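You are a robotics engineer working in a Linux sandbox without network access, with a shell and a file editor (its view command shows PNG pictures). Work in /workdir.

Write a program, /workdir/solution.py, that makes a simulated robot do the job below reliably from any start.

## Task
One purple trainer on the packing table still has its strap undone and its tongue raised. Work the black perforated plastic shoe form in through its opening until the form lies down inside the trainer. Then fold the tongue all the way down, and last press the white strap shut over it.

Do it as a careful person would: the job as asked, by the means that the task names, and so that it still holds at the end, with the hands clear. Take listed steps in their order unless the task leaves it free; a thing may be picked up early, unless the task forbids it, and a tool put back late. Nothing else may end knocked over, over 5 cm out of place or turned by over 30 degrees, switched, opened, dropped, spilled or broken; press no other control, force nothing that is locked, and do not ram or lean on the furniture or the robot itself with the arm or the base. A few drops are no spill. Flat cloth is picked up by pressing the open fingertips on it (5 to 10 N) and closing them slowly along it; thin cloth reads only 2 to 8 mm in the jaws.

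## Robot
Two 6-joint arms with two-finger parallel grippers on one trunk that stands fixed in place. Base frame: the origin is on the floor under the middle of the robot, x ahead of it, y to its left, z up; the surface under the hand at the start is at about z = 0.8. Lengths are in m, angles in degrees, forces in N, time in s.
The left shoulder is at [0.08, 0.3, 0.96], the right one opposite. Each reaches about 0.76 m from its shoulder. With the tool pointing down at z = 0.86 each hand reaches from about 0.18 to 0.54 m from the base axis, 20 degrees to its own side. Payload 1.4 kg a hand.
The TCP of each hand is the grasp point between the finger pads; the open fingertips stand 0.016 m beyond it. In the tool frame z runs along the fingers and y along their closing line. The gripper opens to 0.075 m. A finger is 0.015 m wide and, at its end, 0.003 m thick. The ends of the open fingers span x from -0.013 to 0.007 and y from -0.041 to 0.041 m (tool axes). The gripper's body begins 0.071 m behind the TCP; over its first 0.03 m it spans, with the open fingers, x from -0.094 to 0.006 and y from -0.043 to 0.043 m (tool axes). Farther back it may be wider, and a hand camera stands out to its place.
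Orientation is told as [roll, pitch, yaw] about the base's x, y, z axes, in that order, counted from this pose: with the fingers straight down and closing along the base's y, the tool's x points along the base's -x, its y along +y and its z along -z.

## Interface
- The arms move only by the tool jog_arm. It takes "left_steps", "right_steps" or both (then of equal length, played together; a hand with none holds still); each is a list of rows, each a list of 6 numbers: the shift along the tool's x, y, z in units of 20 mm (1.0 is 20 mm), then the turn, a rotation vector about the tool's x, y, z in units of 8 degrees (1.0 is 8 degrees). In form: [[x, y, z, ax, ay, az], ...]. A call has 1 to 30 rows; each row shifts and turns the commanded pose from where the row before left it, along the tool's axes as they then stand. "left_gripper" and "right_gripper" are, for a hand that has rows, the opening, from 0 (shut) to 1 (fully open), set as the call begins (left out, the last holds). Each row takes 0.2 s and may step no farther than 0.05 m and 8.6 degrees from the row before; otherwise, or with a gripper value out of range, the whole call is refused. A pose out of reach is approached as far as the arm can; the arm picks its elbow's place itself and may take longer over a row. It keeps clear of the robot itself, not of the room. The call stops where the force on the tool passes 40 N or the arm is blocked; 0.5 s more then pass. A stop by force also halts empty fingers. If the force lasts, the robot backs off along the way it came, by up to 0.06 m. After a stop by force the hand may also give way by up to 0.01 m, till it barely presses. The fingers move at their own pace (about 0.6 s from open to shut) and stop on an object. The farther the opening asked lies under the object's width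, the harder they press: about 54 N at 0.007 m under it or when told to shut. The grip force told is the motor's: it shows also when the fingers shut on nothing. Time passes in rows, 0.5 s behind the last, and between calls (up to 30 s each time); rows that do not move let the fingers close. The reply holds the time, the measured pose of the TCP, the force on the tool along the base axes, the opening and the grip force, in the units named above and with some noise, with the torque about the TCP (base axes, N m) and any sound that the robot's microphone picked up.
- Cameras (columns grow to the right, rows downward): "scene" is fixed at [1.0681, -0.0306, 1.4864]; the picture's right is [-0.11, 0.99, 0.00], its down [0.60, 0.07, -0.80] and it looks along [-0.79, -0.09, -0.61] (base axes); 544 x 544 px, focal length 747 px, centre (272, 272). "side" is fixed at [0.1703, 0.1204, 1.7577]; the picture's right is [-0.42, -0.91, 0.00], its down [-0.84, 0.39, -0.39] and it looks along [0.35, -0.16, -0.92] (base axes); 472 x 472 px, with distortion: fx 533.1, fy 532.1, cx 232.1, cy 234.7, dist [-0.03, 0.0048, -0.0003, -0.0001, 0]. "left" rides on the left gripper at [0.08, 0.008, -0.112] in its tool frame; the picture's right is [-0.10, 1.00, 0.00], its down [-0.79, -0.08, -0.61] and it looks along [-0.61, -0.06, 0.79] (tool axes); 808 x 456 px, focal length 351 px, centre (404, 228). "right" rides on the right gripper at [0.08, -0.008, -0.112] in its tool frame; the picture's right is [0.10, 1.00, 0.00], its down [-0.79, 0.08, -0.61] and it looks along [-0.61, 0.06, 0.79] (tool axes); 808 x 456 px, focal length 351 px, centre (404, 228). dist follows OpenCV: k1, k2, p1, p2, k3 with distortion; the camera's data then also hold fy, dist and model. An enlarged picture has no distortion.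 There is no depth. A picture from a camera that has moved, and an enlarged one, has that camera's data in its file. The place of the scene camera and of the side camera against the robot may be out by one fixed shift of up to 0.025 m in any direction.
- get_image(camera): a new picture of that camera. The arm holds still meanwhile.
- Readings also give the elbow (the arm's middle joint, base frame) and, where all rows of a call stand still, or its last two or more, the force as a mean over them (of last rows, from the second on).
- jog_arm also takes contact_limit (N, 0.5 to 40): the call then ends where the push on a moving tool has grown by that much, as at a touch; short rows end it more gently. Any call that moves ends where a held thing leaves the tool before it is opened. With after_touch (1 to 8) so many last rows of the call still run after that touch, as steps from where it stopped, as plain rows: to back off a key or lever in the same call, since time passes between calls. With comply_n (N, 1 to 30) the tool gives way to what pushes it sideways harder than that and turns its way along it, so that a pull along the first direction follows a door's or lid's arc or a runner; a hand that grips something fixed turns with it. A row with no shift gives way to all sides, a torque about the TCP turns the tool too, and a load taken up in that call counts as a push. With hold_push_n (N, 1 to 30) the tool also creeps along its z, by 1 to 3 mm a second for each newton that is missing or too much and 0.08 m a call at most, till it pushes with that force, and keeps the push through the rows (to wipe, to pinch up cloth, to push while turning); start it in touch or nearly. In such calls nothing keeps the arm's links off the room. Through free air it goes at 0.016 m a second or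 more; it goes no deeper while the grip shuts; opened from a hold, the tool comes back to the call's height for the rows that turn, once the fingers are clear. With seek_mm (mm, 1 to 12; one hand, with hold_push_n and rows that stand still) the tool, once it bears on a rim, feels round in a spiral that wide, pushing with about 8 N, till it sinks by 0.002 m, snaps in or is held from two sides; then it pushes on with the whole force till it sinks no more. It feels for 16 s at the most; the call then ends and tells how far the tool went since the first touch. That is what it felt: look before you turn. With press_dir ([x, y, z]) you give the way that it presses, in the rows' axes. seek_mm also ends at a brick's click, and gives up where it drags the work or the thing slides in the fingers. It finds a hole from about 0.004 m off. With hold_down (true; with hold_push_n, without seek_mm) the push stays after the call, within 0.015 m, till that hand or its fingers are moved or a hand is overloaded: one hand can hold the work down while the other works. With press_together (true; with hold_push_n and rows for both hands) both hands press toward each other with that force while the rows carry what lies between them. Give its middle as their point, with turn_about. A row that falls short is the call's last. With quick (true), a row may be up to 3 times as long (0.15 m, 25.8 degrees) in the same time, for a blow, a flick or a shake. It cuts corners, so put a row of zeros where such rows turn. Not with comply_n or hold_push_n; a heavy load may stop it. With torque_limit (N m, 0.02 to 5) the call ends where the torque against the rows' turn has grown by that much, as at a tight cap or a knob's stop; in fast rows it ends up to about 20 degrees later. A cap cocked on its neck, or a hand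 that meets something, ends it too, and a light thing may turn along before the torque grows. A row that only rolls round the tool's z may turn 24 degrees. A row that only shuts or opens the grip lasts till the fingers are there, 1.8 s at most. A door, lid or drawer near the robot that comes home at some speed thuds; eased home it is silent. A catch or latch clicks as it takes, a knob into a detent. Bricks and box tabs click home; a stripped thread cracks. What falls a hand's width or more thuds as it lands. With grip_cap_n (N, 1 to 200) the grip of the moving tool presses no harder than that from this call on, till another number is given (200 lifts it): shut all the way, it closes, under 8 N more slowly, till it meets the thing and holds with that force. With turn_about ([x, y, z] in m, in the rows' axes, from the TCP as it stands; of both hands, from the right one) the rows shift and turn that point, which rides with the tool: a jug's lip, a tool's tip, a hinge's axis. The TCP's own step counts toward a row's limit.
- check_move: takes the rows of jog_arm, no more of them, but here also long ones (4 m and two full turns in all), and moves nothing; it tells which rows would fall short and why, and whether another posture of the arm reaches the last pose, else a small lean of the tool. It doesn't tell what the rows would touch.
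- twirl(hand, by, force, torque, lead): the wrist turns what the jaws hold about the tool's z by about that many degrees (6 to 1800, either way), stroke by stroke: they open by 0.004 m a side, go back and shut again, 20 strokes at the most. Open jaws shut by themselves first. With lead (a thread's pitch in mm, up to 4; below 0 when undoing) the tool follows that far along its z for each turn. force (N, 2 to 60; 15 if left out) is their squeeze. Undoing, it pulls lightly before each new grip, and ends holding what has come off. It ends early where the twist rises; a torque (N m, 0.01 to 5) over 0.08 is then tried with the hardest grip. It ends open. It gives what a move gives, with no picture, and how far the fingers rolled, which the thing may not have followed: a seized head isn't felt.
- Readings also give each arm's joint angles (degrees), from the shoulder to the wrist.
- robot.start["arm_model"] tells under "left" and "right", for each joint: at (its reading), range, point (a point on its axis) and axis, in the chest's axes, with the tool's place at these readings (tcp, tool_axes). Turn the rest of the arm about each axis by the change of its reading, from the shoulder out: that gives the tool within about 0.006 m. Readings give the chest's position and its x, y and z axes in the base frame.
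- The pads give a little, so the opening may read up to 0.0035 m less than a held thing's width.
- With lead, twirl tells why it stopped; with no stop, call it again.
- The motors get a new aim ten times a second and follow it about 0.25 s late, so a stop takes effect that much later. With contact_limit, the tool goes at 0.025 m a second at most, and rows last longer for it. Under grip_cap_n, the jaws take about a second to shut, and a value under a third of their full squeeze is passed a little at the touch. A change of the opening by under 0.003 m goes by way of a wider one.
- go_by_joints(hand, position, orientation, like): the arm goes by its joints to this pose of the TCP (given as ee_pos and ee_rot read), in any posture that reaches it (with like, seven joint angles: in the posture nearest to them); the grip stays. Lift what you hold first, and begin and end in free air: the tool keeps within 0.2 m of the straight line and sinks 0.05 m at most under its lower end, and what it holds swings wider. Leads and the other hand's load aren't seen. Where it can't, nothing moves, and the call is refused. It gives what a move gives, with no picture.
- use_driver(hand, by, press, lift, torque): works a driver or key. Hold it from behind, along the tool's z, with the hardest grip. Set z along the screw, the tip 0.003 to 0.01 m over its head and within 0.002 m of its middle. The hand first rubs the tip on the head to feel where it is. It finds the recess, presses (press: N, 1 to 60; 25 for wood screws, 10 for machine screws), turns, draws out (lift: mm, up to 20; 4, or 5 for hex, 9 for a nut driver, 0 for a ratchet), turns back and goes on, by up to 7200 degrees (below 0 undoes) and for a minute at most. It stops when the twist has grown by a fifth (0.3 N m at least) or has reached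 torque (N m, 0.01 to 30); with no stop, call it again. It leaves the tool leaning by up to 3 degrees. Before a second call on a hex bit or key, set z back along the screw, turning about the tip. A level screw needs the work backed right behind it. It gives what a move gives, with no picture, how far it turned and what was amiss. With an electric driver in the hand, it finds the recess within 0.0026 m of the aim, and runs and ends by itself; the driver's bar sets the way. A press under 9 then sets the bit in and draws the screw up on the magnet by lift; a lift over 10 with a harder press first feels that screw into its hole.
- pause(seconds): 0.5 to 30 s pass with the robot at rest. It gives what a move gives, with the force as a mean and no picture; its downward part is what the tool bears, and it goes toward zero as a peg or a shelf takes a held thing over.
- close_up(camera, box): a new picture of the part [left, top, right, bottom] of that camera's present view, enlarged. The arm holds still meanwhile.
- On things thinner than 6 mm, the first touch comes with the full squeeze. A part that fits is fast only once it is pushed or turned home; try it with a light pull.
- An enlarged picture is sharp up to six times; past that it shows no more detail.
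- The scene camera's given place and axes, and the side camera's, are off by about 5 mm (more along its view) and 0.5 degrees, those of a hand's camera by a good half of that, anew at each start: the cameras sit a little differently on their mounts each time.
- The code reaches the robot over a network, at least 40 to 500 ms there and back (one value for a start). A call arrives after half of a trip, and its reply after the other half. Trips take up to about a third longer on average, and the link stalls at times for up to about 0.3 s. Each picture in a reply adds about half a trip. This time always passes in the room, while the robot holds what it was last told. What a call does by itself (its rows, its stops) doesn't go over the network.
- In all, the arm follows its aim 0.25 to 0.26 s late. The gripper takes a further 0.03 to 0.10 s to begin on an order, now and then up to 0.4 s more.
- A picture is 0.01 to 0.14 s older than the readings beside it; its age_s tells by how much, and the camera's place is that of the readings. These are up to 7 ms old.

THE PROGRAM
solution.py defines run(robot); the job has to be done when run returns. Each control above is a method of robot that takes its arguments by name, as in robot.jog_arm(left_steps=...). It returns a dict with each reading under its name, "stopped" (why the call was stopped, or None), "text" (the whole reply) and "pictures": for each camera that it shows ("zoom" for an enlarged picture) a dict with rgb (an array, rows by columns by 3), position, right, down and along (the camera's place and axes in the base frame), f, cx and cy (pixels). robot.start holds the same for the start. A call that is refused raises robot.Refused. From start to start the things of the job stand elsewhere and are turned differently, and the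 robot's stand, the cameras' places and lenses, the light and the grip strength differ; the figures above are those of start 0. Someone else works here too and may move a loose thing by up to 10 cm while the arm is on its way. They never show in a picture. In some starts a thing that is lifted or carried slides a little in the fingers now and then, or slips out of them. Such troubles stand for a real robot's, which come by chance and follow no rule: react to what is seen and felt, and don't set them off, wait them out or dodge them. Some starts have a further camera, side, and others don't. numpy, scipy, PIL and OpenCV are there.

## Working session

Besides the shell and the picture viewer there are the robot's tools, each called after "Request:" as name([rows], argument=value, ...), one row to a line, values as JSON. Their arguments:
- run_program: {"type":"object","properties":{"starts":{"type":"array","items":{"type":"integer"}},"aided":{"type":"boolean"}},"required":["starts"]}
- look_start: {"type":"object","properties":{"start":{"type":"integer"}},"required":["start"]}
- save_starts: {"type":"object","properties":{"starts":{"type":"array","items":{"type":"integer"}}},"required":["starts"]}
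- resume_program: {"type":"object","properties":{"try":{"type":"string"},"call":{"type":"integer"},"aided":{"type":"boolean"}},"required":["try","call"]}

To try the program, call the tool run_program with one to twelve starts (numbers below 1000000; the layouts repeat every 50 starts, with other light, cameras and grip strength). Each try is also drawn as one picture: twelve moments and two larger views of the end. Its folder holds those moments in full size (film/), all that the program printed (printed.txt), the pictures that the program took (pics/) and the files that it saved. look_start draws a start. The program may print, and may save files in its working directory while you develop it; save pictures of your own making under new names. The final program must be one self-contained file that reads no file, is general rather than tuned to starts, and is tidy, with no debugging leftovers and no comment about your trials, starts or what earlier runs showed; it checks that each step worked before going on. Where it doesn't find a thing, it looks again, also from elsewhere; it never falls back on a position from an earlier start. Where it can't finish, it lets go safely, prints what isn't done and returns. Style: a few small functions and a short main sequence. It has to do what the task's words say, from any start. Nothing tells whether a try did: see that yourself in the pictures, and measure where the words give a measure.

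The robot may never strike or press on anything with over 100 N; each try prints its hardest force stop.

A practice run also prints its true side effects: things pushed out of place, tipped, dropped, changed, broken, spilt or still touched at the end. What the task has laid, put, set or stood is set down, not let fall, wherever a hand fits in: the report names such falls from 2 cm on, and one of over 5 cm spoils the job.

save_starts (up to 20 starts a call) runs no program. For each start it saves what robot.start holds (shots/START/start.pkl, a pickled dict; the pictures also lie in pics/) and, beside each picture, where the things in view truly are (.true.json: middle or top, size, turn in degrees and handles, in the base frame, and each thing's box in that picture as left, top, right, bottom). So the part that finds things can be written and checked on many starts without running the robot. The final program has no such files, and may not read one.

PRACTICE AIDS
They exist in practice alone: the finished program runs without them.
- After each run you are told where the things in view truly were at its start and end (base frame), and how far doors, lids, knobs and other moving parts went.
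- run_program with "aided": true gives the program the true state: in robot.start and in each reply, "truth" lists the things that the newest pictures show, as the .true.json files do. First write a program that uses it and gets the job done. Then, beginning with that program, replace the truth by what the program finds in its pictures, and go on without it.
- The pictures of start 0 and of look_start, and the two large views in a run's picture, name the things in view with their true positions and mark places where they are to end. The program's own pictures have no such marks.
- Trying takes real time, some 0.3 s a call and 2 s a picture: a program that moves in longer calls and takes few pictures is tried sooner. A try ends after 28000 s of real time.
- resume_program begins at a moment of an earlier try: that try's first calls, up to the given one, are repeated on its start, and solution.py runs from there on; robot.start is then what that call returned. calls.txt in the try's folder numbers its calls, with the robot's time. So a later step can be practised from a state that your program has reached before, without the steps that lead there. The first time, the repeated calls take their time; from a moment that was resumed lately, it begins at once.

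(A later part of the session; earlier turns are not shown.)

View /tmp/m.png

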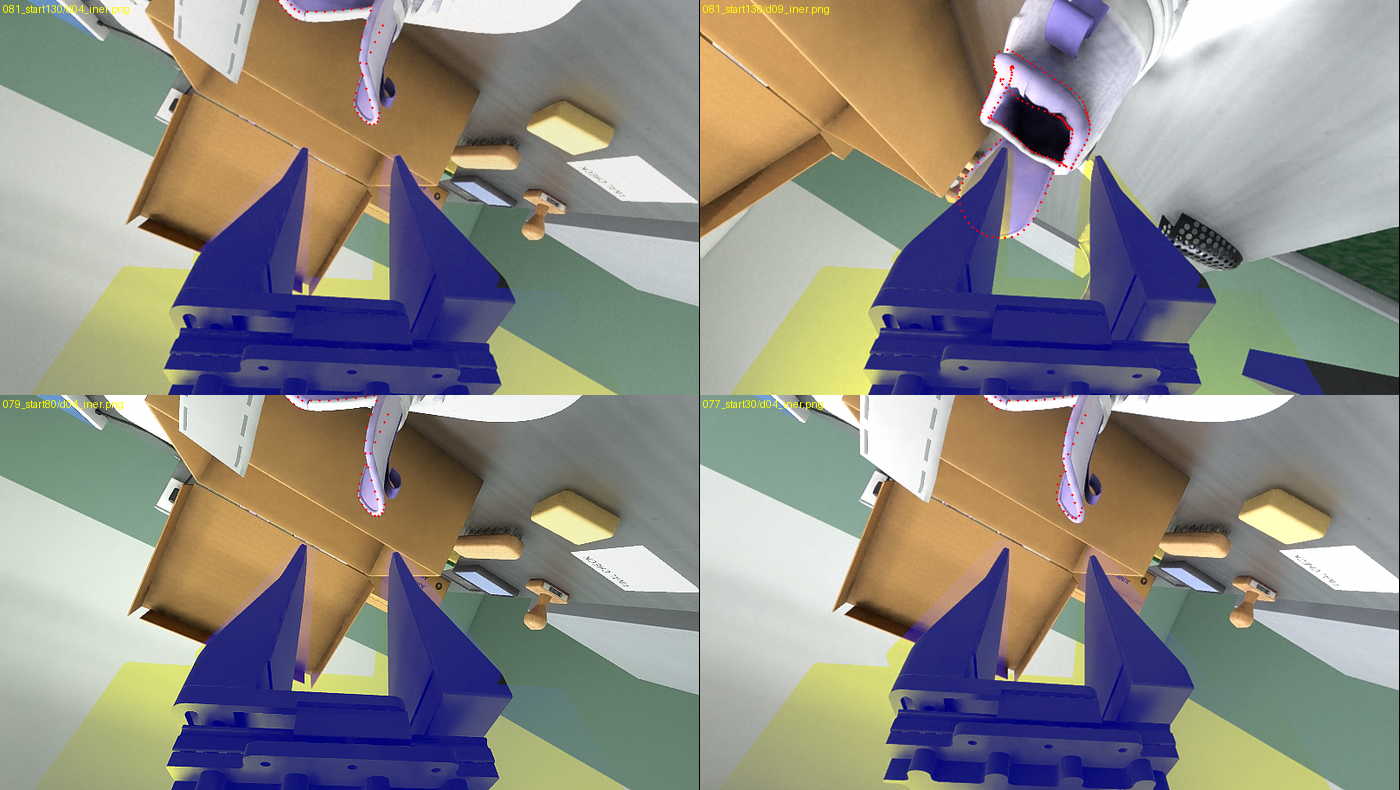

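```bash
cd /workdir && ls && wc -l src/*.py && cat src/e_job.py
```

```text
__pycache__
brief.sh
dev
e_.py
ed.py
ent.sh
final_v1.py
final_v2.py
fl.sh
ins.sh
lagstat.py
last.sh
lastpic.py
lg.sh
m.png
mk.sh
mont.py
old
pics
runs
shots
solution.py
src
src_v1
src_v2
start0
summ.py
tilt.sh
  132 src/a_geom.py
  225 src/b_see.py
  139 src/c_arm.py
  145 src/d_plan.py
  342 src/e_job.py
  983 total
# ---------------------------------------------------------------- finding things and sliding them about

class Cell:
    """The robot's arms and what is known of the two things."""

    def __init__(self, robot):
        self.robot = robot
        self.left, self.right = Arm(robot, "left"), Arm(robot, "right")
        self.form, self.trainer = Form(), Trainer()

    def park(self, but=None):
        for arm in (self.left, self.right):
            if arm is not but:
                arm.park()

    def views(self):
        """Pictures of the table from one place after another."""
        self.park()
        for camera in ("side", "scene"):
            if camera in self.robot.start["pictures"]:
                yield View(self.robot.get_image(camera=camera)["pictures"][camera])
        for arm, outward in ((self.right, 0), (self.right, -35), (self.left, -10), (self.left, -45)):
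            self.park(but=arm)
            arm.park(outward)
            yield arm.look()


def find(cell, thing):
    if not thing.lost:
        return
    possible = cell.trainer.may_be_at if thing is cell.trainer else cell.trainer.leaves_free
    best, found = thing.sure, None
    for view in cell.views():
        share, T = search(view, thing, possible)
        if share > best and possible(T):
            best, found = share, T
        if best > 0.7:
            break
    if found is None:
        raise Unfinished(f"the {thing.name} is nowhere to be seen")
    thing.pose, thing.lost = flat(found), False


def gone(thing):
    thing.lost = True
    return Unfinished(f"the {thing.name} is not where it was")


def look_at(arm, thing):
    """Correct the thing's pose by the hand's camera, which also takes out the hand's own error."""
    view = arm.look()
    share, T = recognise(view, thing)
    if share < 0.75:  # an enlarged picture is exposed for the thing rather than for the room
        view = arm.look(view.box(thing.pose @ pose(thing.middle), 0.1))
        share, T = likeliest([(share, T), recognise(view, thing)])
    if share < thing.sure:
        raise gone(thing)
    thing.overturned = bool(T[2, 2] < 0)
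    thing.pose = T @ inv(thing.rests[thing.overturned])
    return view


def refine(view, thing, reach=0.008, enough=0.6):
    """Make sure from a closer view that the thing is still there, and take a small correction if it shows well."""
    if unit(view.eye(thing.pose) - thing.middle)[2] < 0.42:  # too flat a view to tell
        return
    rest = thing.rests[thing.overturned]
    share, T = fit(view, thing, [thing.pose @ rest], reach, LEVEL)
    if share < 0.28:
        raise gone(thing)
    if share > enough:
        thing.pose = T @ inv(rest)


def hover(arm, thing, grip, jaws):
    """Go to above the place of a grip, or short of it, upright enough for the camera to see the thing from above."""
    T = thing.pose @ grip
    lean = np.degrees(np.arcsin(-T[2, 0]))
    T = T @ turn("y", max(lean - 15, 0))
    short = 0.0007 * max(-joints(arm.hand, T)[1], 0)
    arm.travel(arm.above(pose(short * unit(shoulder(arm.hand) - T[:3, 3])) @ T, 0.075), jaws)
    look_at(arm, thing)


def pull(arm, thing, grip, path):
    """Shut the fingers on the thing and slide it along the path; False if that ended early."""
    thing.close_on(arm, thing.pose @ grip.pose)
    if abs(arm.width - grip.width) > 0.009:
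        raise Unfinished(f"the fingers have missed the {thing.name}")
    hold = inv(flat(thing.pose)) @ arm.at
    way = shift(z=-grip.bearing) @ [flat(thing.pose), *path[1:]] @ hold
    arrived = arm.follow(way, step=0.02)
    if not near(arm.at, arm.aim, 0.006, 360):
        arm.follow([shift(*gap(arm.at, arm.aim)[:2]) @ way[-1]])  # the thing holds the soft arm back
    thing.pose = flat(arm.at @ inv(hold))
    return arrived


def drag(arm, thing, grip, path):
    """Go to the thing, slide it along the path and let go."""
    jaws, arrived = min(OPEN, grip.width + 0.03), False
    hover(arm, thing, grip.pose, jaws)
    arm.follow([arm.above(thing.pose @ grip.pose, 0.06)])
    arm.reach(arm.above(thing.pose @ grip.pose, 0.035))
    refine(arm.look(), thing)
    try:
        arrived = pull(arm, thing, grip, path)
    finally:
        if not arrived:
            thing.failed_grips += ((arm.hand, grip.pose),)
        arm.grip(jaws, grip_cap_n=200)
        arm.follow([arm.above(arm.at, 0.05)], step=0.01)


def bring(cell, thing, goal, distance, degrees, confirm=False):
    """Slide the thing over the table till it is this close to the goal."""
    find(cell, thing)
    for _ in range(6):
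        if near(thing.pose, goal, distance, degrees):
            return
        hand, grip, path = plan_slide(thing, goal)
        arm = getattr(cell, hand)
        cell.park(but=arm)
        drag(arm, thing, grip, path)
        if confirm and near(thing.pose, goal, distance, degrees):
            hover(arm, thing, grip.pose, None)
    raise Unfinished(f"the {thing.name} does not get to its place")


# ---------------------------------------------------------------- the job

WORK_PLACE = on_table(0.505, -0.33, 178)  # side-on to the right arm, with the heel toward the form
PICK_PLACE = on_table(0.505, -0.08, -143)
TURN_PLACE = on_table(0.5, 0.07, 180)
LAY_BACK = shift(-0.015, 0.03)  # from the pick place, away from the trainer
WALL_GRIP = tool(-18, -39, 6, -35, 194, -15)  # on the form's left wall, with one finger inside its open end
BEHIND_WALL = shift(0.007, -0.03) @ WALL_GRIP
HELD = tool(-16.5, -50, 2, -42, 193, -25)  # the form gives way a little to that pinch
RIM_GRIP = tool(-21, -30, 21, -35, 194)  # on the wall of a form that lies on its back

# The form's way in the trainer's frame: x, y, z of its nose (mm) and how far the nose points down.
BESIDE = [(-48, -28, 122, 35)]
ENTRY = [(0, -50, 115, 42), (0, -48, 94, 48), (0, -10, 51, 45), (0, 7, 35, 42), (2, 22, 24, 38), (2, 42, 17, 33), (2, 59, 12, 31)]
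WITHDRAWAL = [(2, 39, 23, 35), (0, 5, 70, 45)]

# Fingertip paths in the trainer's frame, as arguments of tool().
VIEWPOINT = (0, 10, 195, 5)
SEAT = [(0, -22, 140, 20), (0, -38, 100, 20), (0, -36, 65, 20), (0, -30, 25, 20)]
TONGUE_SWEEP = [(0, 72, 170, 10), (0, 72, 118, 10), (0, 25, 118, 10), (0, 5, 110, 10), (0, -9, 98, 10), (0, -12, 60, 10)]
TONGUE_PAT = [(0, -6, 120, 10), (0, -6, 62, 10)]
STRAP_SWEEP = [(-50, -35, 195, 20), (-110, -35, 175, 20, 180, -26), (-114, 3, 135, 20, 180, -26), (-50, 3, 123, 20, 180, -15),
               (-30, 3, 118, 20, 180, -12), (-10, 3, 108, 20, 180, -9), (12, 3, 92, 20, 180, -6), (16, 3, 52, 20, 180, -6)]


def trace(cell, points, step=0.006):
    return cell.right.follow([cell.trainer.pose @ tool(*point) for point in points], step=step)


def press(cell, points, width):
    """Sweep the fingertips through the points and ease them off; the height (mm) at which they met resistance."""
    cell.right.grip(width, grip_cap_n=200)
    if not (trace(cell, points[:1], 0.02) and trace(cell, points[1:])):
        raise Unfinished("the arm was stopped on its way")
    height = cell.right.tips(cell.trainer.pose)[2]
    x, y, _, *leans = points[-1]
    trace(cell, [(x, y, height + 6, *leans)], 0.003)
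    trace(cell, [(x, y, 135, *leans)], 0.012)
    return height


def survey(cell, y=-0.007):
    """Have the trainer at the work place and look down on it; the colour seen in its opening at y."""
    arm, trainer = cell.right, cell.trainer
    bring(cell, trainer, WORK_PLACE, 0.047, 16)
    cell.park(but=arm)
    arm.travel(trainer.pose @ tool(*VIEWPOINT))
    arm.grip(OPEN)
    view = look_at(arm, trainer)
    if not near(trainer.pose, WORK_PLACE, 0.047, 16):
        raise Unfinished("the trainer is not at the work place")
    return view.colour(trainer.pose @ shift(0, y, 0.09))


def turn_over(arm, form):
    """Pinch the upturned wall, stand the form on its nose away from the trainer and let it tip onto its base."""
    arm.reach(arm.above(form.pose @ RIM_GRIP, 0.03))
    refine(arm.look(), form)
    arm.follow([shift(z=0.02) @ form.pose @ RIM_GRIP, form.pose @ RIM_GRIP], step=0.005)
    arm.pinch()
    upended = shift(z=0.061) @ TURN_PLACE @ turn("x", -108) @ RIM_GRIP
    arm.follow([shift(z=0.03) @ arm.at, shift(z=0.02) @ upended, upended], step=0.012)
    arm.grip(0.02)
    arm.follow([shift(y=-0.05, z=0.005) @ upended], step=0.005)
    form.lost = True


def pick_form(arm, form):
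    """Slip a finger into the form's open end, along the table, and pinch its wall."""
    arm.follow([arm.above(form.pose @ BEHIND_WALL, 0.05)])
    arm.reach(arm.above(form.pose @ BEHIND_WALL, 0.012))
    refine(arm.look(), form)
    arm.follow([shift(z=-0.012) @ form.pose @ BEHIND_WALL], step=0.005)
    level = shift(z=arm.at[2, 3] - (form.pose @ BEHIND_WALL)[2, 3] + 0.001) @ form.pose
    if not arm.follow([level @ BEHIND_WALL, level @ WALL_GRIP], step=0.004):
        slip_out(arm, level)
        raise Unfinished("the finger was stopped on its way into the shoe form")
    arm.pinch()


def slip_out(arm, place):
    arm.grip(0.02)
    arm.follow([place @ BEHIND_WALL], step=0.006)


def lead_form(cell, points, grip, step):
    poses = [pose(np.divide(nose, 1000)) @ turn("x", -pitch) @ shift(y=-0.0535) for *nose, pitch in points]
    return cell.right.follow(cell.trainer.pose @ poses @ grip, step=step)


def sight_opening(cell):
    """Correct the trainer's pose, looking past the form in the fingers."""
    view = cell.right.look()
    view.hide(cell.right.at @ inv(HELD), SHELL, 12)
    refine(view, cell.trainer, 0.035, 0)


def hold_on_form(cell):
    """See how the form sits in the fingers: the tool's pose in the form's frame."""
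    arm = cell.right
    view, expected = arm.look(), arm.at @ inv(HELD)
    drooping = expected @ shift(y=-0.05) @ turn("x", [0, -6, -12]) @ shift(y=0.05)
    share, T = fit(view, cell.form, drooping, 0.012, IN_HAND)
    if share < 0.5 or norm(gap(T, expected)[3:]) > 15:
        raise Unfinished("the shoe form does not sit right in the fingers")
    return inv(T) @ arm.at


def enter(cell):
    """Bring the lifted form to the opening and lead it in, nose first; the hold on it."""
    hold_on_form(cell)
    for step in (0.015, 0.01):
        if not lead_form(cell, BESIDE, HELD, step):
            raise Unfinished("the shoe form has not got to the trainer")
        sight_opening(cell)
    grip = hold_on_form(cell)
    lead_form(cell, ENTRY, grip, 0.005)
    if cell.right.miss() > 0.04:
        lead_form(cell, ENTRY[2::-1], grip, 0.005)
        raise Unfinished("the shoe form has not gone into the opening")
    return grip


def carry_form(cell):
    """Lift the pinched form and let go of it in the trainer; or else lay it back on the table."""
    arm, form, place = cell.right, cell.form, cell.form.pose
    form.lost = form.lifted = True
    lift = np.array([shift(z=0.003) @ arm.at, shift(z=0.035) @ place @ HELD, shift(z=0.13) @ place @ turn("x", -15) @ HELD])
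    try:
        if not arm.follow(lift, step=0.015):
            raise Unfinished("the shoe form has not come up with the fingers")
        grip = enter(cell)
    except Unfinished:
        if "left the tool" not in (arm.reply["stopped"] or ""):
            arm.follow(LAY_BACK @ lift[::-1], step=0.01)
            slip_out(arm, LAY_BACK @ place)
        raise
    arm.grip(0.01)
    lead_form(cell, WITHDRAWAL, grip, 0.004)


def fetch_form(cell):
    arm, form = cell.right, cell.form
    bring(cell, cell.trainer, WORK_PLACE, 0.03, 12)
    find(cell, form)
    if form.pose[0, 3] > FAR_OUT:
        bring(cell, form, shift(x=0.5 - form.pose[0, 3]) @ flat(form.pose), FAR_OUT - 0.5, 30)
    bring(cell, form, PICK_PLACE, 0.02, 6)
    survey(cell)
    hover(arm, form, WALL_GRIP, 0.018)
    if not near(form.pose, PICK_PLACE, 0.03, 11):
        raise Unfinished("the shoe form is not at its place")
    if form.overturned:
        turn_over(arm, form)
        raise Unfinished("the shoe form had to be turned over")
    pick_form(arm, form)
    carry_form(cell)


def insert_form(cell):
    if not cell.form.lifted or survey(cell) != "black":
        fetch_form(cell)
    colour = survey(cell)
    if press(cell, SEAT, 0.016) > 76 or colour != "black":
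        raise Unfinished("the shoe form does not lie in the trainer")


def fold_tongue(cell):
    survey(cell)
    if press(cell, TONGUE_SWEEP, 0.02) < 107 and press(cell, TONGUE_PAT, 0.01) < 107:
        cell.trainer.tongue = 0
    if cell.trainer.tongue or survey(cell) == "black":
        cell.trainer.tongue = TONGUE_RAISED
        raise Unfinished("the tongue is not down")


def press_strap(cell):
    survey(cell)
    if press(cell, STRAP_SWEEP, 0) > 112 or survey(cell, 0.003) != "white":
        raise Unfinished("the strap is not shut")
    cell.trainer.strap_shut = True


def put_trainer_back(cell):
    if cell.trainer.home is not None:
        bring(cell, cell.trainer, within_reach(cell.trainer, cell.trainer.home), 0.033, 14, confirm=True)


def clear_hands(cell):
    cell.park()


def attempt(step, cell, tries=10):
    """Do the step; after a mishap let go and begin it anew."""
    for _ in range(tries):
        try:
            step(cell)
            return True
        except (Unfinished, cell.robot.Refused) as mishap:
            print(f"{step.__name__}: {mishap}")
            if cell.right.width < 0.005:
                cell.right.grip(0.02)
    return False


def run(robot):
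    cell = Cell(robot)
    steps = [insert_form, fold_tongue, press_strap]
    while steps and attempt(steps[0], cell):
        steps.pop(0)
    steps += [step for step in (put_trainer_back, clear_hands) if not attempt(step, cell)]
    if steps:
        print("Not done:", ", ".join(step.__name__ for step in steps))
```

```bash
cd /workdir && cat src/a_geom.py src/b_see.py
```

```text
"""Put the shoe form into the open trainer, fold its tongue down and press its strap shut."""
from collections import namedtuple
from itertools import product

import cv2
import numpy as np
from numpy.linalg import inv, norm
from scipy.interpolate import CubicSpline, PchipInterpolator
from scipy.ndimage import gaussian_filter, gaussian_filter1d, maximum_filter
from scipy.spatial import ConvexHull
from scipy.spatial.transform import Rotation

TABLE = 0.8
SIDE = {"left": 1.0, "right": -1.0}


class Unfinished(Exception):
    """A step that cannot be completed."""


# ---------------------------------------------------------------- poses (4 x 4 matrices)

def pose(place=(0, 0, 0), axes=np.eye(3)):
    place, axes = np.asarray(place, float), np.asarray(axes)
    T = np.zeros(np.broadcast_shapes(place.shape[:-1], axes.shape[:-2]) + (4, 4))
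    T[..., :3, :3], T[..., :3, 3], T[..., 3, 3] = axes, place, 1
    return T


def shift(x=0.0, y=0.0, z=0.0):
    return pose(np.stack(np.broadcast_arrays(x, y, z), -1))


def spin(vector):
    vector = np.asarray(vector, float)
    axes = Rotation.from_rotvec(vector.reshape(-1, 3), degrees=True).as_matrix()
    return pose(axes=axes.reshape(vector.shape[:-1] + (3, 3)))


def turn(axis, degrees):
    return spin(np.multiply.outer(degrees, np.eye(3)["xyz".index(axis)]))


def apply(T, points):
    points = np.asarray(points, float)
    moved = np.atleast_2d(points) @ np.swapaxes(T[..., :3, :3], -1, -2) + T[..., None, :3, 3]
    return moved if points.ndim > 1 else moved[..., 0, :]


def unit(v):
    return v / (norm(v, axis=-1, keepdims=True) + 1e-12)


def wrap(degrees):
    return (degrees + 180) % 360 - 180


def yaw_of(T):
    return np.degrees(np.arctan2(-T[..., 0, 1], T[..., 1, 1]))


def on_table(x, y, yaw):
    return shift(x, y, TABLE) @ turn("z", yaw)


def flat(T):
    return on_table(T[0, 3], T[1, 3], yaw_of(T))


def gap(A, B):
    """Shift (m) and rotation vector (degrees), in base axes, that lead from pose A to pose B."""
    return np.r_[B[:3, 3] - A[:3, 3], Rotation.from_matrix(B[:3, :3] @ A[:3, :3].T).as_rotvec(degrees=True)]


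def near(A, B, distance, degrees):
    """Whether two poses are this close, seen from above."""
    return norm(A[:2, 3] - B[:2, 3]) < distance and abs(wrap(yaw_of(A) - yaw_of(B))) < degrees


def nudge(T, by):
    return pose(T[:3, 3] + by[:3], (spin(by[3:]) @ T)[:3, :3])


def stepped(poses, step, degrees):
    """The poses, with as many between them as keep each step within these limits."""
    line = [poses[0]]
    for A, B in zip(poses, poses[1:]):
        way = gap(A, B)
        count = int(max(norm(way[:3]) / step, norm(way[3:]) / degrees)) + 1
        line += [nudge(A, way * k / count) for k in range(1, count + 1)]
    return np.array(line)


# ---------------------------------------------------------------- the arm's kinematics

DOWN = np.diag([-1.0, 1.0, -1.0, 1.0])
UPPER_ARM, FOREARM, WRIST = 0.264, 0.2523, 0.074
STRETCH = UPPER_ARM + FOREARM - 0.008  # with a straighter elbow the arm neither follows nor feels well
WRIST_CENTRE = (-0.0441, 0.0, -0.1662)  # tool frame
JOINT_LOW = np.array([-120, -88, 0, -74.2, -88, -118])
JOINT_HIGH = np.array([120, 118, 161, 101.7, 88, 118])


def shoulder(hand):
    return np.array([0.06, 0.3 * SIDE[hand], 0.96])


def joints(hand, T, stretch=STRETCH):
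    """Base turn, shoulder, elbow bend, wrist bend, wrist swing and roll for tool poses, and their room to the limits."""
    w = apply(T, WRIST_CENTRE) - shoulder(hand)
    yaw = np.arctan2(w[..., 1], w[..., 0])
    c, s = np.cos(yaw)[..., None], np.sin(yaw)[..., None]
    outward, sideways = c * T[..., 0, :3] + s * T[..., 1, :3], c * T[..., 1, :3] - s * T[..., 0, :3]
    lean = np.arctan2(outward[..., 2], -T[..., 2, 2])
    r = np.hypot(w[..., 0], w[..., 1]) - 0.02 - WRIST * np.sin(lean)
    h = w[..., 2] + WRIST * np.cos(lean)
    bend = np.arccos(np.clip((r * r + h * h - UPPER_ARM ** 2 - FOREARM ** 2) / (2 * UPPER_ARM * FOREARM), -1, 1))
    raised = np.arctan2(r, h) - np.arctan2(FOREARM * np.sin(bend), UPPER_ARM + FOREARM * np.cos(bend))
    q = np.degrees(np.stack([yaw, raised, bend, np.pi - lean - raised - bend, np.arcsin(np.clip(sideways[..., 2], -1, 1)),
                             np.arctan2(-sideways[..., 0], sideways[..., 1])], -1))
    room = np.minimum(q - JOINT_LOW, JOINT_HIGH - q)
    room[..., 2] = np.minimum(1000 * (stretch - np.hypot(r, h)), JOINT_HIGH[2] - q[..., 2])
    return q, room.min(-1)


def tool_poses(hand, q):
    yaw, raised, bend, wrist, swing, roll = np.moveaxis(q, -1, 0)
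    return (pose(shoulder(hand)) @ turn("z", yaw) @ shift(x=0.02) @ turn("y", raised) @ shift(z=UPPER_ARM)
            @ turn("y", bend) @ shift(z=FOREARM) @ turn("y", wrist - 180) @ shift(z=-WRIST)
            @ turn("x", swing) @ turn("z", roll) @ DOWN @ inv(pose(WRIST_CENTRE)))


# ---------------------------------------------------------------- shapes (mm; x right, y to the toe, z up from the sole)

COLLAR = [(-27.2, -27.6, 84.9), (-26, -40.3, 80.2), (-24.5, -54, 75), (-21.2, -68.6, 79), (-18.4, -82.1, 85.2),
          (-14.1, -95.6, 91.6), (-7.2, -103.4, 96.7), (0, -105.8, 98.4)]
THROAT = [(27.7, -21.9, 84), (26.5, -8.3, 77.7), (23.1, 5.2, 71.9), (16.5, 18.2, 67.9), (8.1, 25.3, 66.5), (0, 27.5, 67)]
TONGUE = [(22.4, 25.1, 72.1), (25.6, 25.4, 89.9), (27.5, 27, 110.8), (23.6, 32.1, 124.9), (12.5, 42.1, 133), (0, 45.5, 135.3)]
OPEN_STRAP = [(x, y, z) for x, z in ((-55, 75), (-66, 100), (-72, 120), (-87, 145), (-80, 174)) for y in (-11, 17)]
HEEL = [(-7, -100, 99), (0, -102, 101), (7, -100, 99)]
TONGUE_HINGE, TONGUE_RAISED = (0, 0.030, 0.066), 75
FORM_SECTIONS = [(-53.5, 16.1, 36.2), (-35, 21.9, 33.5), (-18, 26.5, 31), (0, 27.5, 27), (18, 27.2, 23),  # y, half width, height
                 (33.3, 24, 19.3), (43.4, 19, 15.3), (50.5, 10.5, 10.4), (53.5, 3, 2)]


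def piping(half, count):
    """Points and tangents along a mirrored curve."""
    knots = np.r_[half, np.multiply(half, [-1, 1, 1])[-2::-1]] / 1000
    curve, at = CubicSpline(np.arange(len(knots)), knots), np.linspace(0, len(knots) - 1, count)
    return curve(at), curve(at, 1)


def form_shell():
    y, width, height = PchipInterpolator(np.arange(9), FORM_SECTIONS)(np.linspace(0, 8, 25)).T[..., None]
    arc = np.linspace(0, np.pi, 21)
    across = np.sign(np.cos(arc)) * abs(np.cos(arc)) ** np.interp(y, [-53, 0], [1, 0.5])
    return np.stack(np.broadcast_arrays(width * across, y, height * np.sin(arc) ** 1.55), -1).reshape(-1, 3) / 1000


PIPINGS = piping(COLLAR, 56), piping(THROAT, 28), piping(TONGUE, 32)
SHELL = form_shell()


def tongue_at(angle):
    return pose(TONGUE_HINGE) @ turn("x", TONGUE_RAISED - angle) @ inv(pose(TONGUE_HINGE))


def flatten(points, eye, centre):
    """The points as a camera at eye that looks at centre would see them."""
    along = unit(centre - eye)
    return ((points - eye) @ np.linalg.svd(along[None])[2][1:].T / ((points - eye) @ along)[:, None]).astype(np.float32)


def trainer_outline(eye, tongue=TONGUE_RAISED):
    """The edges of the trainer's piping as seen from eye: points, outward directions, and how tint and light fall there."""
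    (collar, collar_way), (throat, throat_way), (flap, flap_way) = PIPINGS
    folded = tongue_at(tongue)
    flap, flap_way = apply(folded, flap), flap_way @ folded[:3, :3].T
    line = np.r_[collar, collar, throat, flap]
    part = np.repeat(np.arange(4), [len(collar), len(collar), len(throat), len(flap)])
    out = unit(np.cross(np.r_[collar_way, collar_way, throat_way, flap_way], eye - line))
    out[part == 3] *= np.sign(((flap - flap.mean(0)) * out[part == 3]).sum(1))[:, None]
    padding = np.interp(line[:, 1], [-0.106, -0.1, -0.056, -0.034], [6, 4.7, 4.6, 2.5]) - 2.2 * out[:, 2]
    points = line + np.choose(part, [3.9, -padding, -2.2, 1.5])[:, None] / 1000 * out
    seen = flatten(points, eye, flap.mean(0))
    cover = cv2.convexHull(np.r_[seen[part == 3], flatten(np.array([TONGUE_HINGE]), eye, flap.mean(0))])
    behind = norm(points - eye, axis=1) > norm(flap - eye, axis=1).min()
    clear = (part == 3) | ~behind | [cv2.pointPolygonTest(cover, spot.tolist(), False) < 0 for spot in seen]
    clear |= apply(inv(folded), eye)[1] < 0.025
    return points[clear], out[clear], np.array([(0.8, 0.6), (0.2, -0.8), (0.2, -0.8), (0.8, 0.6)])[part[clear]]


def form_outline(eye, count=72):
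    """The form's silhouette as seen from eye: points, and directions away from it."""
    seen = flatten(SHELL, eye, SHELL.mean(0))
    corners = cv2.convexHull(seen, returnPoints=False)[:, 0]
    corners = np.r_[corners, corners[0]]
    length = np.r_[0, np.cumsum(norm(np.diff(seen[corners], axis=0), axis=1))]
    at = np.linspace(0, length[-1], count, endpoint=False)
    line = np.stack([np.interp(at, length, c) for c in SHELL[corners].T], -1)
    out = unit(np.cross(np.diff(SHELL[corners], axis=0)[np.searchsorted(length, at, "right") - 1], eye - line))
    return line, out * np.sign(((line - SHELL.mean(0)) * out).sum(1))[:, None], np.ones((count, 1))


# ---------------------------------------------------------------- seeing

LEVEL = np.array([0.01, 0.01, 0.002, 0.5, 0.5, 8])
LOOSE = np.array([0.01, 0.01, 0.01, 3, 3, 5])
IN_HAND = np.array([0.004, 0.004, 0.004, 8, 8, 8])


class View:
    """One picture with its camera's data."""

    def __init__(self, picture):
        self.rgb = picture["rgb"].astype(np.float32)
        self.camera = pose(picture["position"], np.c_[picture["right"], picture["down"], picture["along"]])
        self.f, self.centre = picture["f"], np.array([picture["cx"], picture["cy"]]) - 0.5
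        self.hidden = np.zeros(self.rgb.shape[:2], np.uint8)

    def pixels(self, T, points):
        seen = apply(inv(self.camera) @ T, points)
        return self.f * seen[..., :2] / np.maximum(seen[..., 2:], 0.005) + self.centre

    def eye(self, T):
        return apply(inv(T), self.camera[:3, 3])

    def scale(self, T):
        """Pixels to the metre at T."""
        return self.f / max(apply(inv(self.camera), T[:3, 3])[2], 0.05)

    def box(self, T, radius):
        """The part of the picture round T: left, top, right, bottom."""
        corners = self.pixels(T, (0, 0, 0)) + radius * self.scale(T) * np.array([[-1], [1]])
        return np.clip(corners, 0, self.hidden.shape[::-1]).astype(int).ravel().tolist()

    def hide(self, T, points, margin=7):
        hull = cv2.convexHull(self.pixels(T, points).round().astype(np.int32))
        cv2.fillPoly(self.hidden, [hull], 1)
        cv2.polylines(self.hidden, [hull], True, 1, 2 * margin)

    def purple(self):
        """Purple tint and lightness."""
        smooth = cv2.GaussianBlur(self.rgb, (0, 0), 0.8)
        tint = np.clip(np.log(smooth + 12) @ np.float32([0.5, -1, 0.5]), 0.02, 0.22) / 0.2
        return np.where(self.hidden, np.nan, [tint, 2 * np.log(smooth[..., 1] + 60)])

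    def colour(self, T):
        """Whether the picture is purple, white or black round the place T."""
        spots = self.pixels(T, [*product((-0.003, 0, 0.003), (-0.005, 0, 0.005), [0])])
        tint, light = np.median(sample(self.purple(), spots[None]), (1, 2))
        return "purple" if tint > 0.85 else "white" if light > 10.3 else "black"

    def black(self, T):
        """Darkness, with light spots of the size of the form's holes at T filled in."""
        size = int(0.008 * self.scale(T)) | 1
        light = cv2.GaussianBlur(self.rgb.max(2), (0, 0), 0.7)
        light = cv2.morphologyEx(light, cv2.MORPH_OPEN, cv2.getStructuringElement(cv2.MORPH_ELLIPSE, (size, size)))
        return np.where(self.hidden, np.nan, [-2 * np.log(light + 60)])

    def drawn(self, outline, T):
        points, out, falls = outline(self.eye(T))
        at = self.pixels(T, points)
        return points, at, unit(self.pixels(T, points + 1e-4 * out) - at), falls.T


def sample(shade, spots):
    return np.array([cv2.remap(layer, spots.astype(np.float32), None, cv2.INTER_LINEAR, borderValue=np.nan) for layer in shade])


def slide(view, shade, outline, T, reach):
    """Slide the outline over the picture by up to reach (m); the best score, and the pose that goes with it."""
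    points, at, out, falls = view.drawn(outline, T)
    step = max(1.0, 0.002 * view.scale(T))
    count = int(reach * view.scale(T) / step)
    offsets = step * np.mgrid[-count:count + 1, -count:count + 1].T.reshape(-1, 1, 2)
    inside, outside = (sample(shade, at + side * step * out + offsets) for side in (-1.2, 1.2))
    scores = np.nan_to_num(np.minimum(np.maximum(falls[:, None] * (inside - outside), 0).sum(0) / 0.6, 1), nan=0.2).mean(1)
    middle = apply(T, points.mean(0))
    spot = view.pixels(T, points.mean(0)) + offsets[scores.argmax(), 0]
    ray = view.camera[:3, :3] @ np.r_[(spot - view.centre) / view.f, 1]
    found = view.camera[:3, 3] + ray * (middle[2] - view.camera[2, 3]) / min(ray[2], -0.1)
    return scores.max(), pose(found - middle) @ T


def edges(shade, at, out, falls, reach):
    """Offset (px) and strength of the steepest fall in shade near each outline point; NaN where it is hidden."""
    steps = np.arange(-reach - 3, reach + 3.1, 0.5)
    profile = sample(shade, at[:, None] + steps[:, None] * out[:, None])
    fall = np.nan_to_num(np.maximum(-8 * falls[..., None] * gaussian_filter1d(profile, 2.0, order=1), 0).sum(0))
    best = (fall * np.exp(-0.5 * (steps / reach) ** 2))[:, 1:-1].argmax(1) + 1
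    a, b, c = (fall[np.arange(len(at)), best + k] for k in (-1, 0, 1))
    offset = steps[best] + 0.5 * np.clip(0.5 * (a - c) / (a - 2 * b + c - 1e-9), -1, 1)
    return offset, b + 0 * profile[0, :, len(steps) // 2]


def snap(view, shade, outline, T, spread, least):
    """Pull the outline onto the picture's edges; the share of it that lies on an edge, and the pose.

    spread tells how far the pose may differ from T: x, y, z in m, then turns about them in degrees.
    least is the part of the outline that has to be in view for a full share.
    """
    prior, probes = T, np.diag([1e-4] * 3 + [1e-2] * 3)
    for width in (0.005, 0.004, 0.003, 0.003, 0.002, 0.002, 0.0015, 0.0015):
        reach = max(2.0, width * view.scale(T))
        points, at, out, falls = view.drawn(outline, T)
        offset, strength = edges(shade, at, out, falls, reach)
        trust = np.clip((np.nan_to_num(strength) - 0.1) / 0.4, 0, 1)
        slopes = np.stack([((view.pixels(nudge(T, p), points) - at) * out).sum(1) / p.sum() for p in probes], 1) * spread
        change = np.zeros(6)
        for _ in range(4):
            weight = trust / (1 + ((offset - slopes @ change) / (0.3 * reach)) ** 2) / max(2, 0.0015 * view.scale(T)) ** 2
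            change = np.linalg.solve(slopes.T * weight @ slopes + np.eye(6), slopes.T * weight @ offset + gap(T, prior) / spread)
        T = nudge(T, change * spread)
    hits = (abs(offset - slopes @ change) < 0.6 * reach) & (trust > 0.1)
    return hits.sum() / max(np.isfinite(strength).sum(), least * len(at)), T


def blobs(view, layer, height, count=5):
    """The places on the table's front part where this layer stands out most from what is round it."""
    x, y = np.mgrid[0.33:0.76:0.005, -0.48:0.4:0.005]
    top = sample([layer], view.pixels(np.eye(4), np.stack([x, y, 0 * x + TABLE + height], -1)))[0]
    seen = np.isfinite(top) * 1.0
    narrow, wide = (gaussian_filter(np.nan_to_num(top), s) / (gaussian_filter(seen, s) + 1e-9) for s in (3.5, 9))
    peaks = (narrow - wide) * seen
    peaks *= peaks == maximum_filter(peaks, 21)
    return [on_table(x.flat[k], y.flat[k], 0) for k in np.argsort(-peaks, None)[:count] if peaks.flat[k] > 0.03]


def likeliest(fits):
    """The best of these shares with their poses; in doubt, a thing is the right way up."""
    return max(fits, key=lambda found: found[0] + 0.025 * found[1][2, 2])


def fit(view, thing, guesses, reach, spread, least=0.4):
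    """The thing's best pose near one of the guesses, and the share of its outline that the picture bears out."""
    shade = thing.shade(view, guesses[0])
    for reach, keep in ((reach, 9), (0.008, 4)):
        scored = sorted((slide(view, shade, thing.outline, T, reach) for T in guesses), key=lambda found: -found[0])
        guesses = [T for _, T in scored[:keep]]
    return likeliest(snap(view, shade, thing.outline, T, spread, least) for T in guesses)


def recognise(view, thing):
    """Look for the thing about where it should be, lying in any way."""
    guesses = [flat(thing.pose) @ shift(z=z) @ turn("z", yaw) for z in (0, -0.009, 0.009, -0.018, 0.018) for yaw in (0, -10, 10)]
    return likeliest(fit(view, thing, guesses @ rest, 0.035, LOOSE) for rest in thing.rests)


def search(view, thing, possible):
    """Look for the thing at any possible place in the picture, lying in any way."""
    spots = blobs(view, thing.shade(view, on_table(0.55, 0, 0))[0], thing.middle[2])
    guesses = [*filter(possible, (spot @ turn("z", yaw) @ shift(y=-thing.middle[1]) @ rest
                                  for spot in spots for yaw in range(0, 360, 12) for rest in thing.rests))]
    return fit(view, thing, guesses, 0.03, LEVEL, 0.95) if guesses else (0, None)
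```

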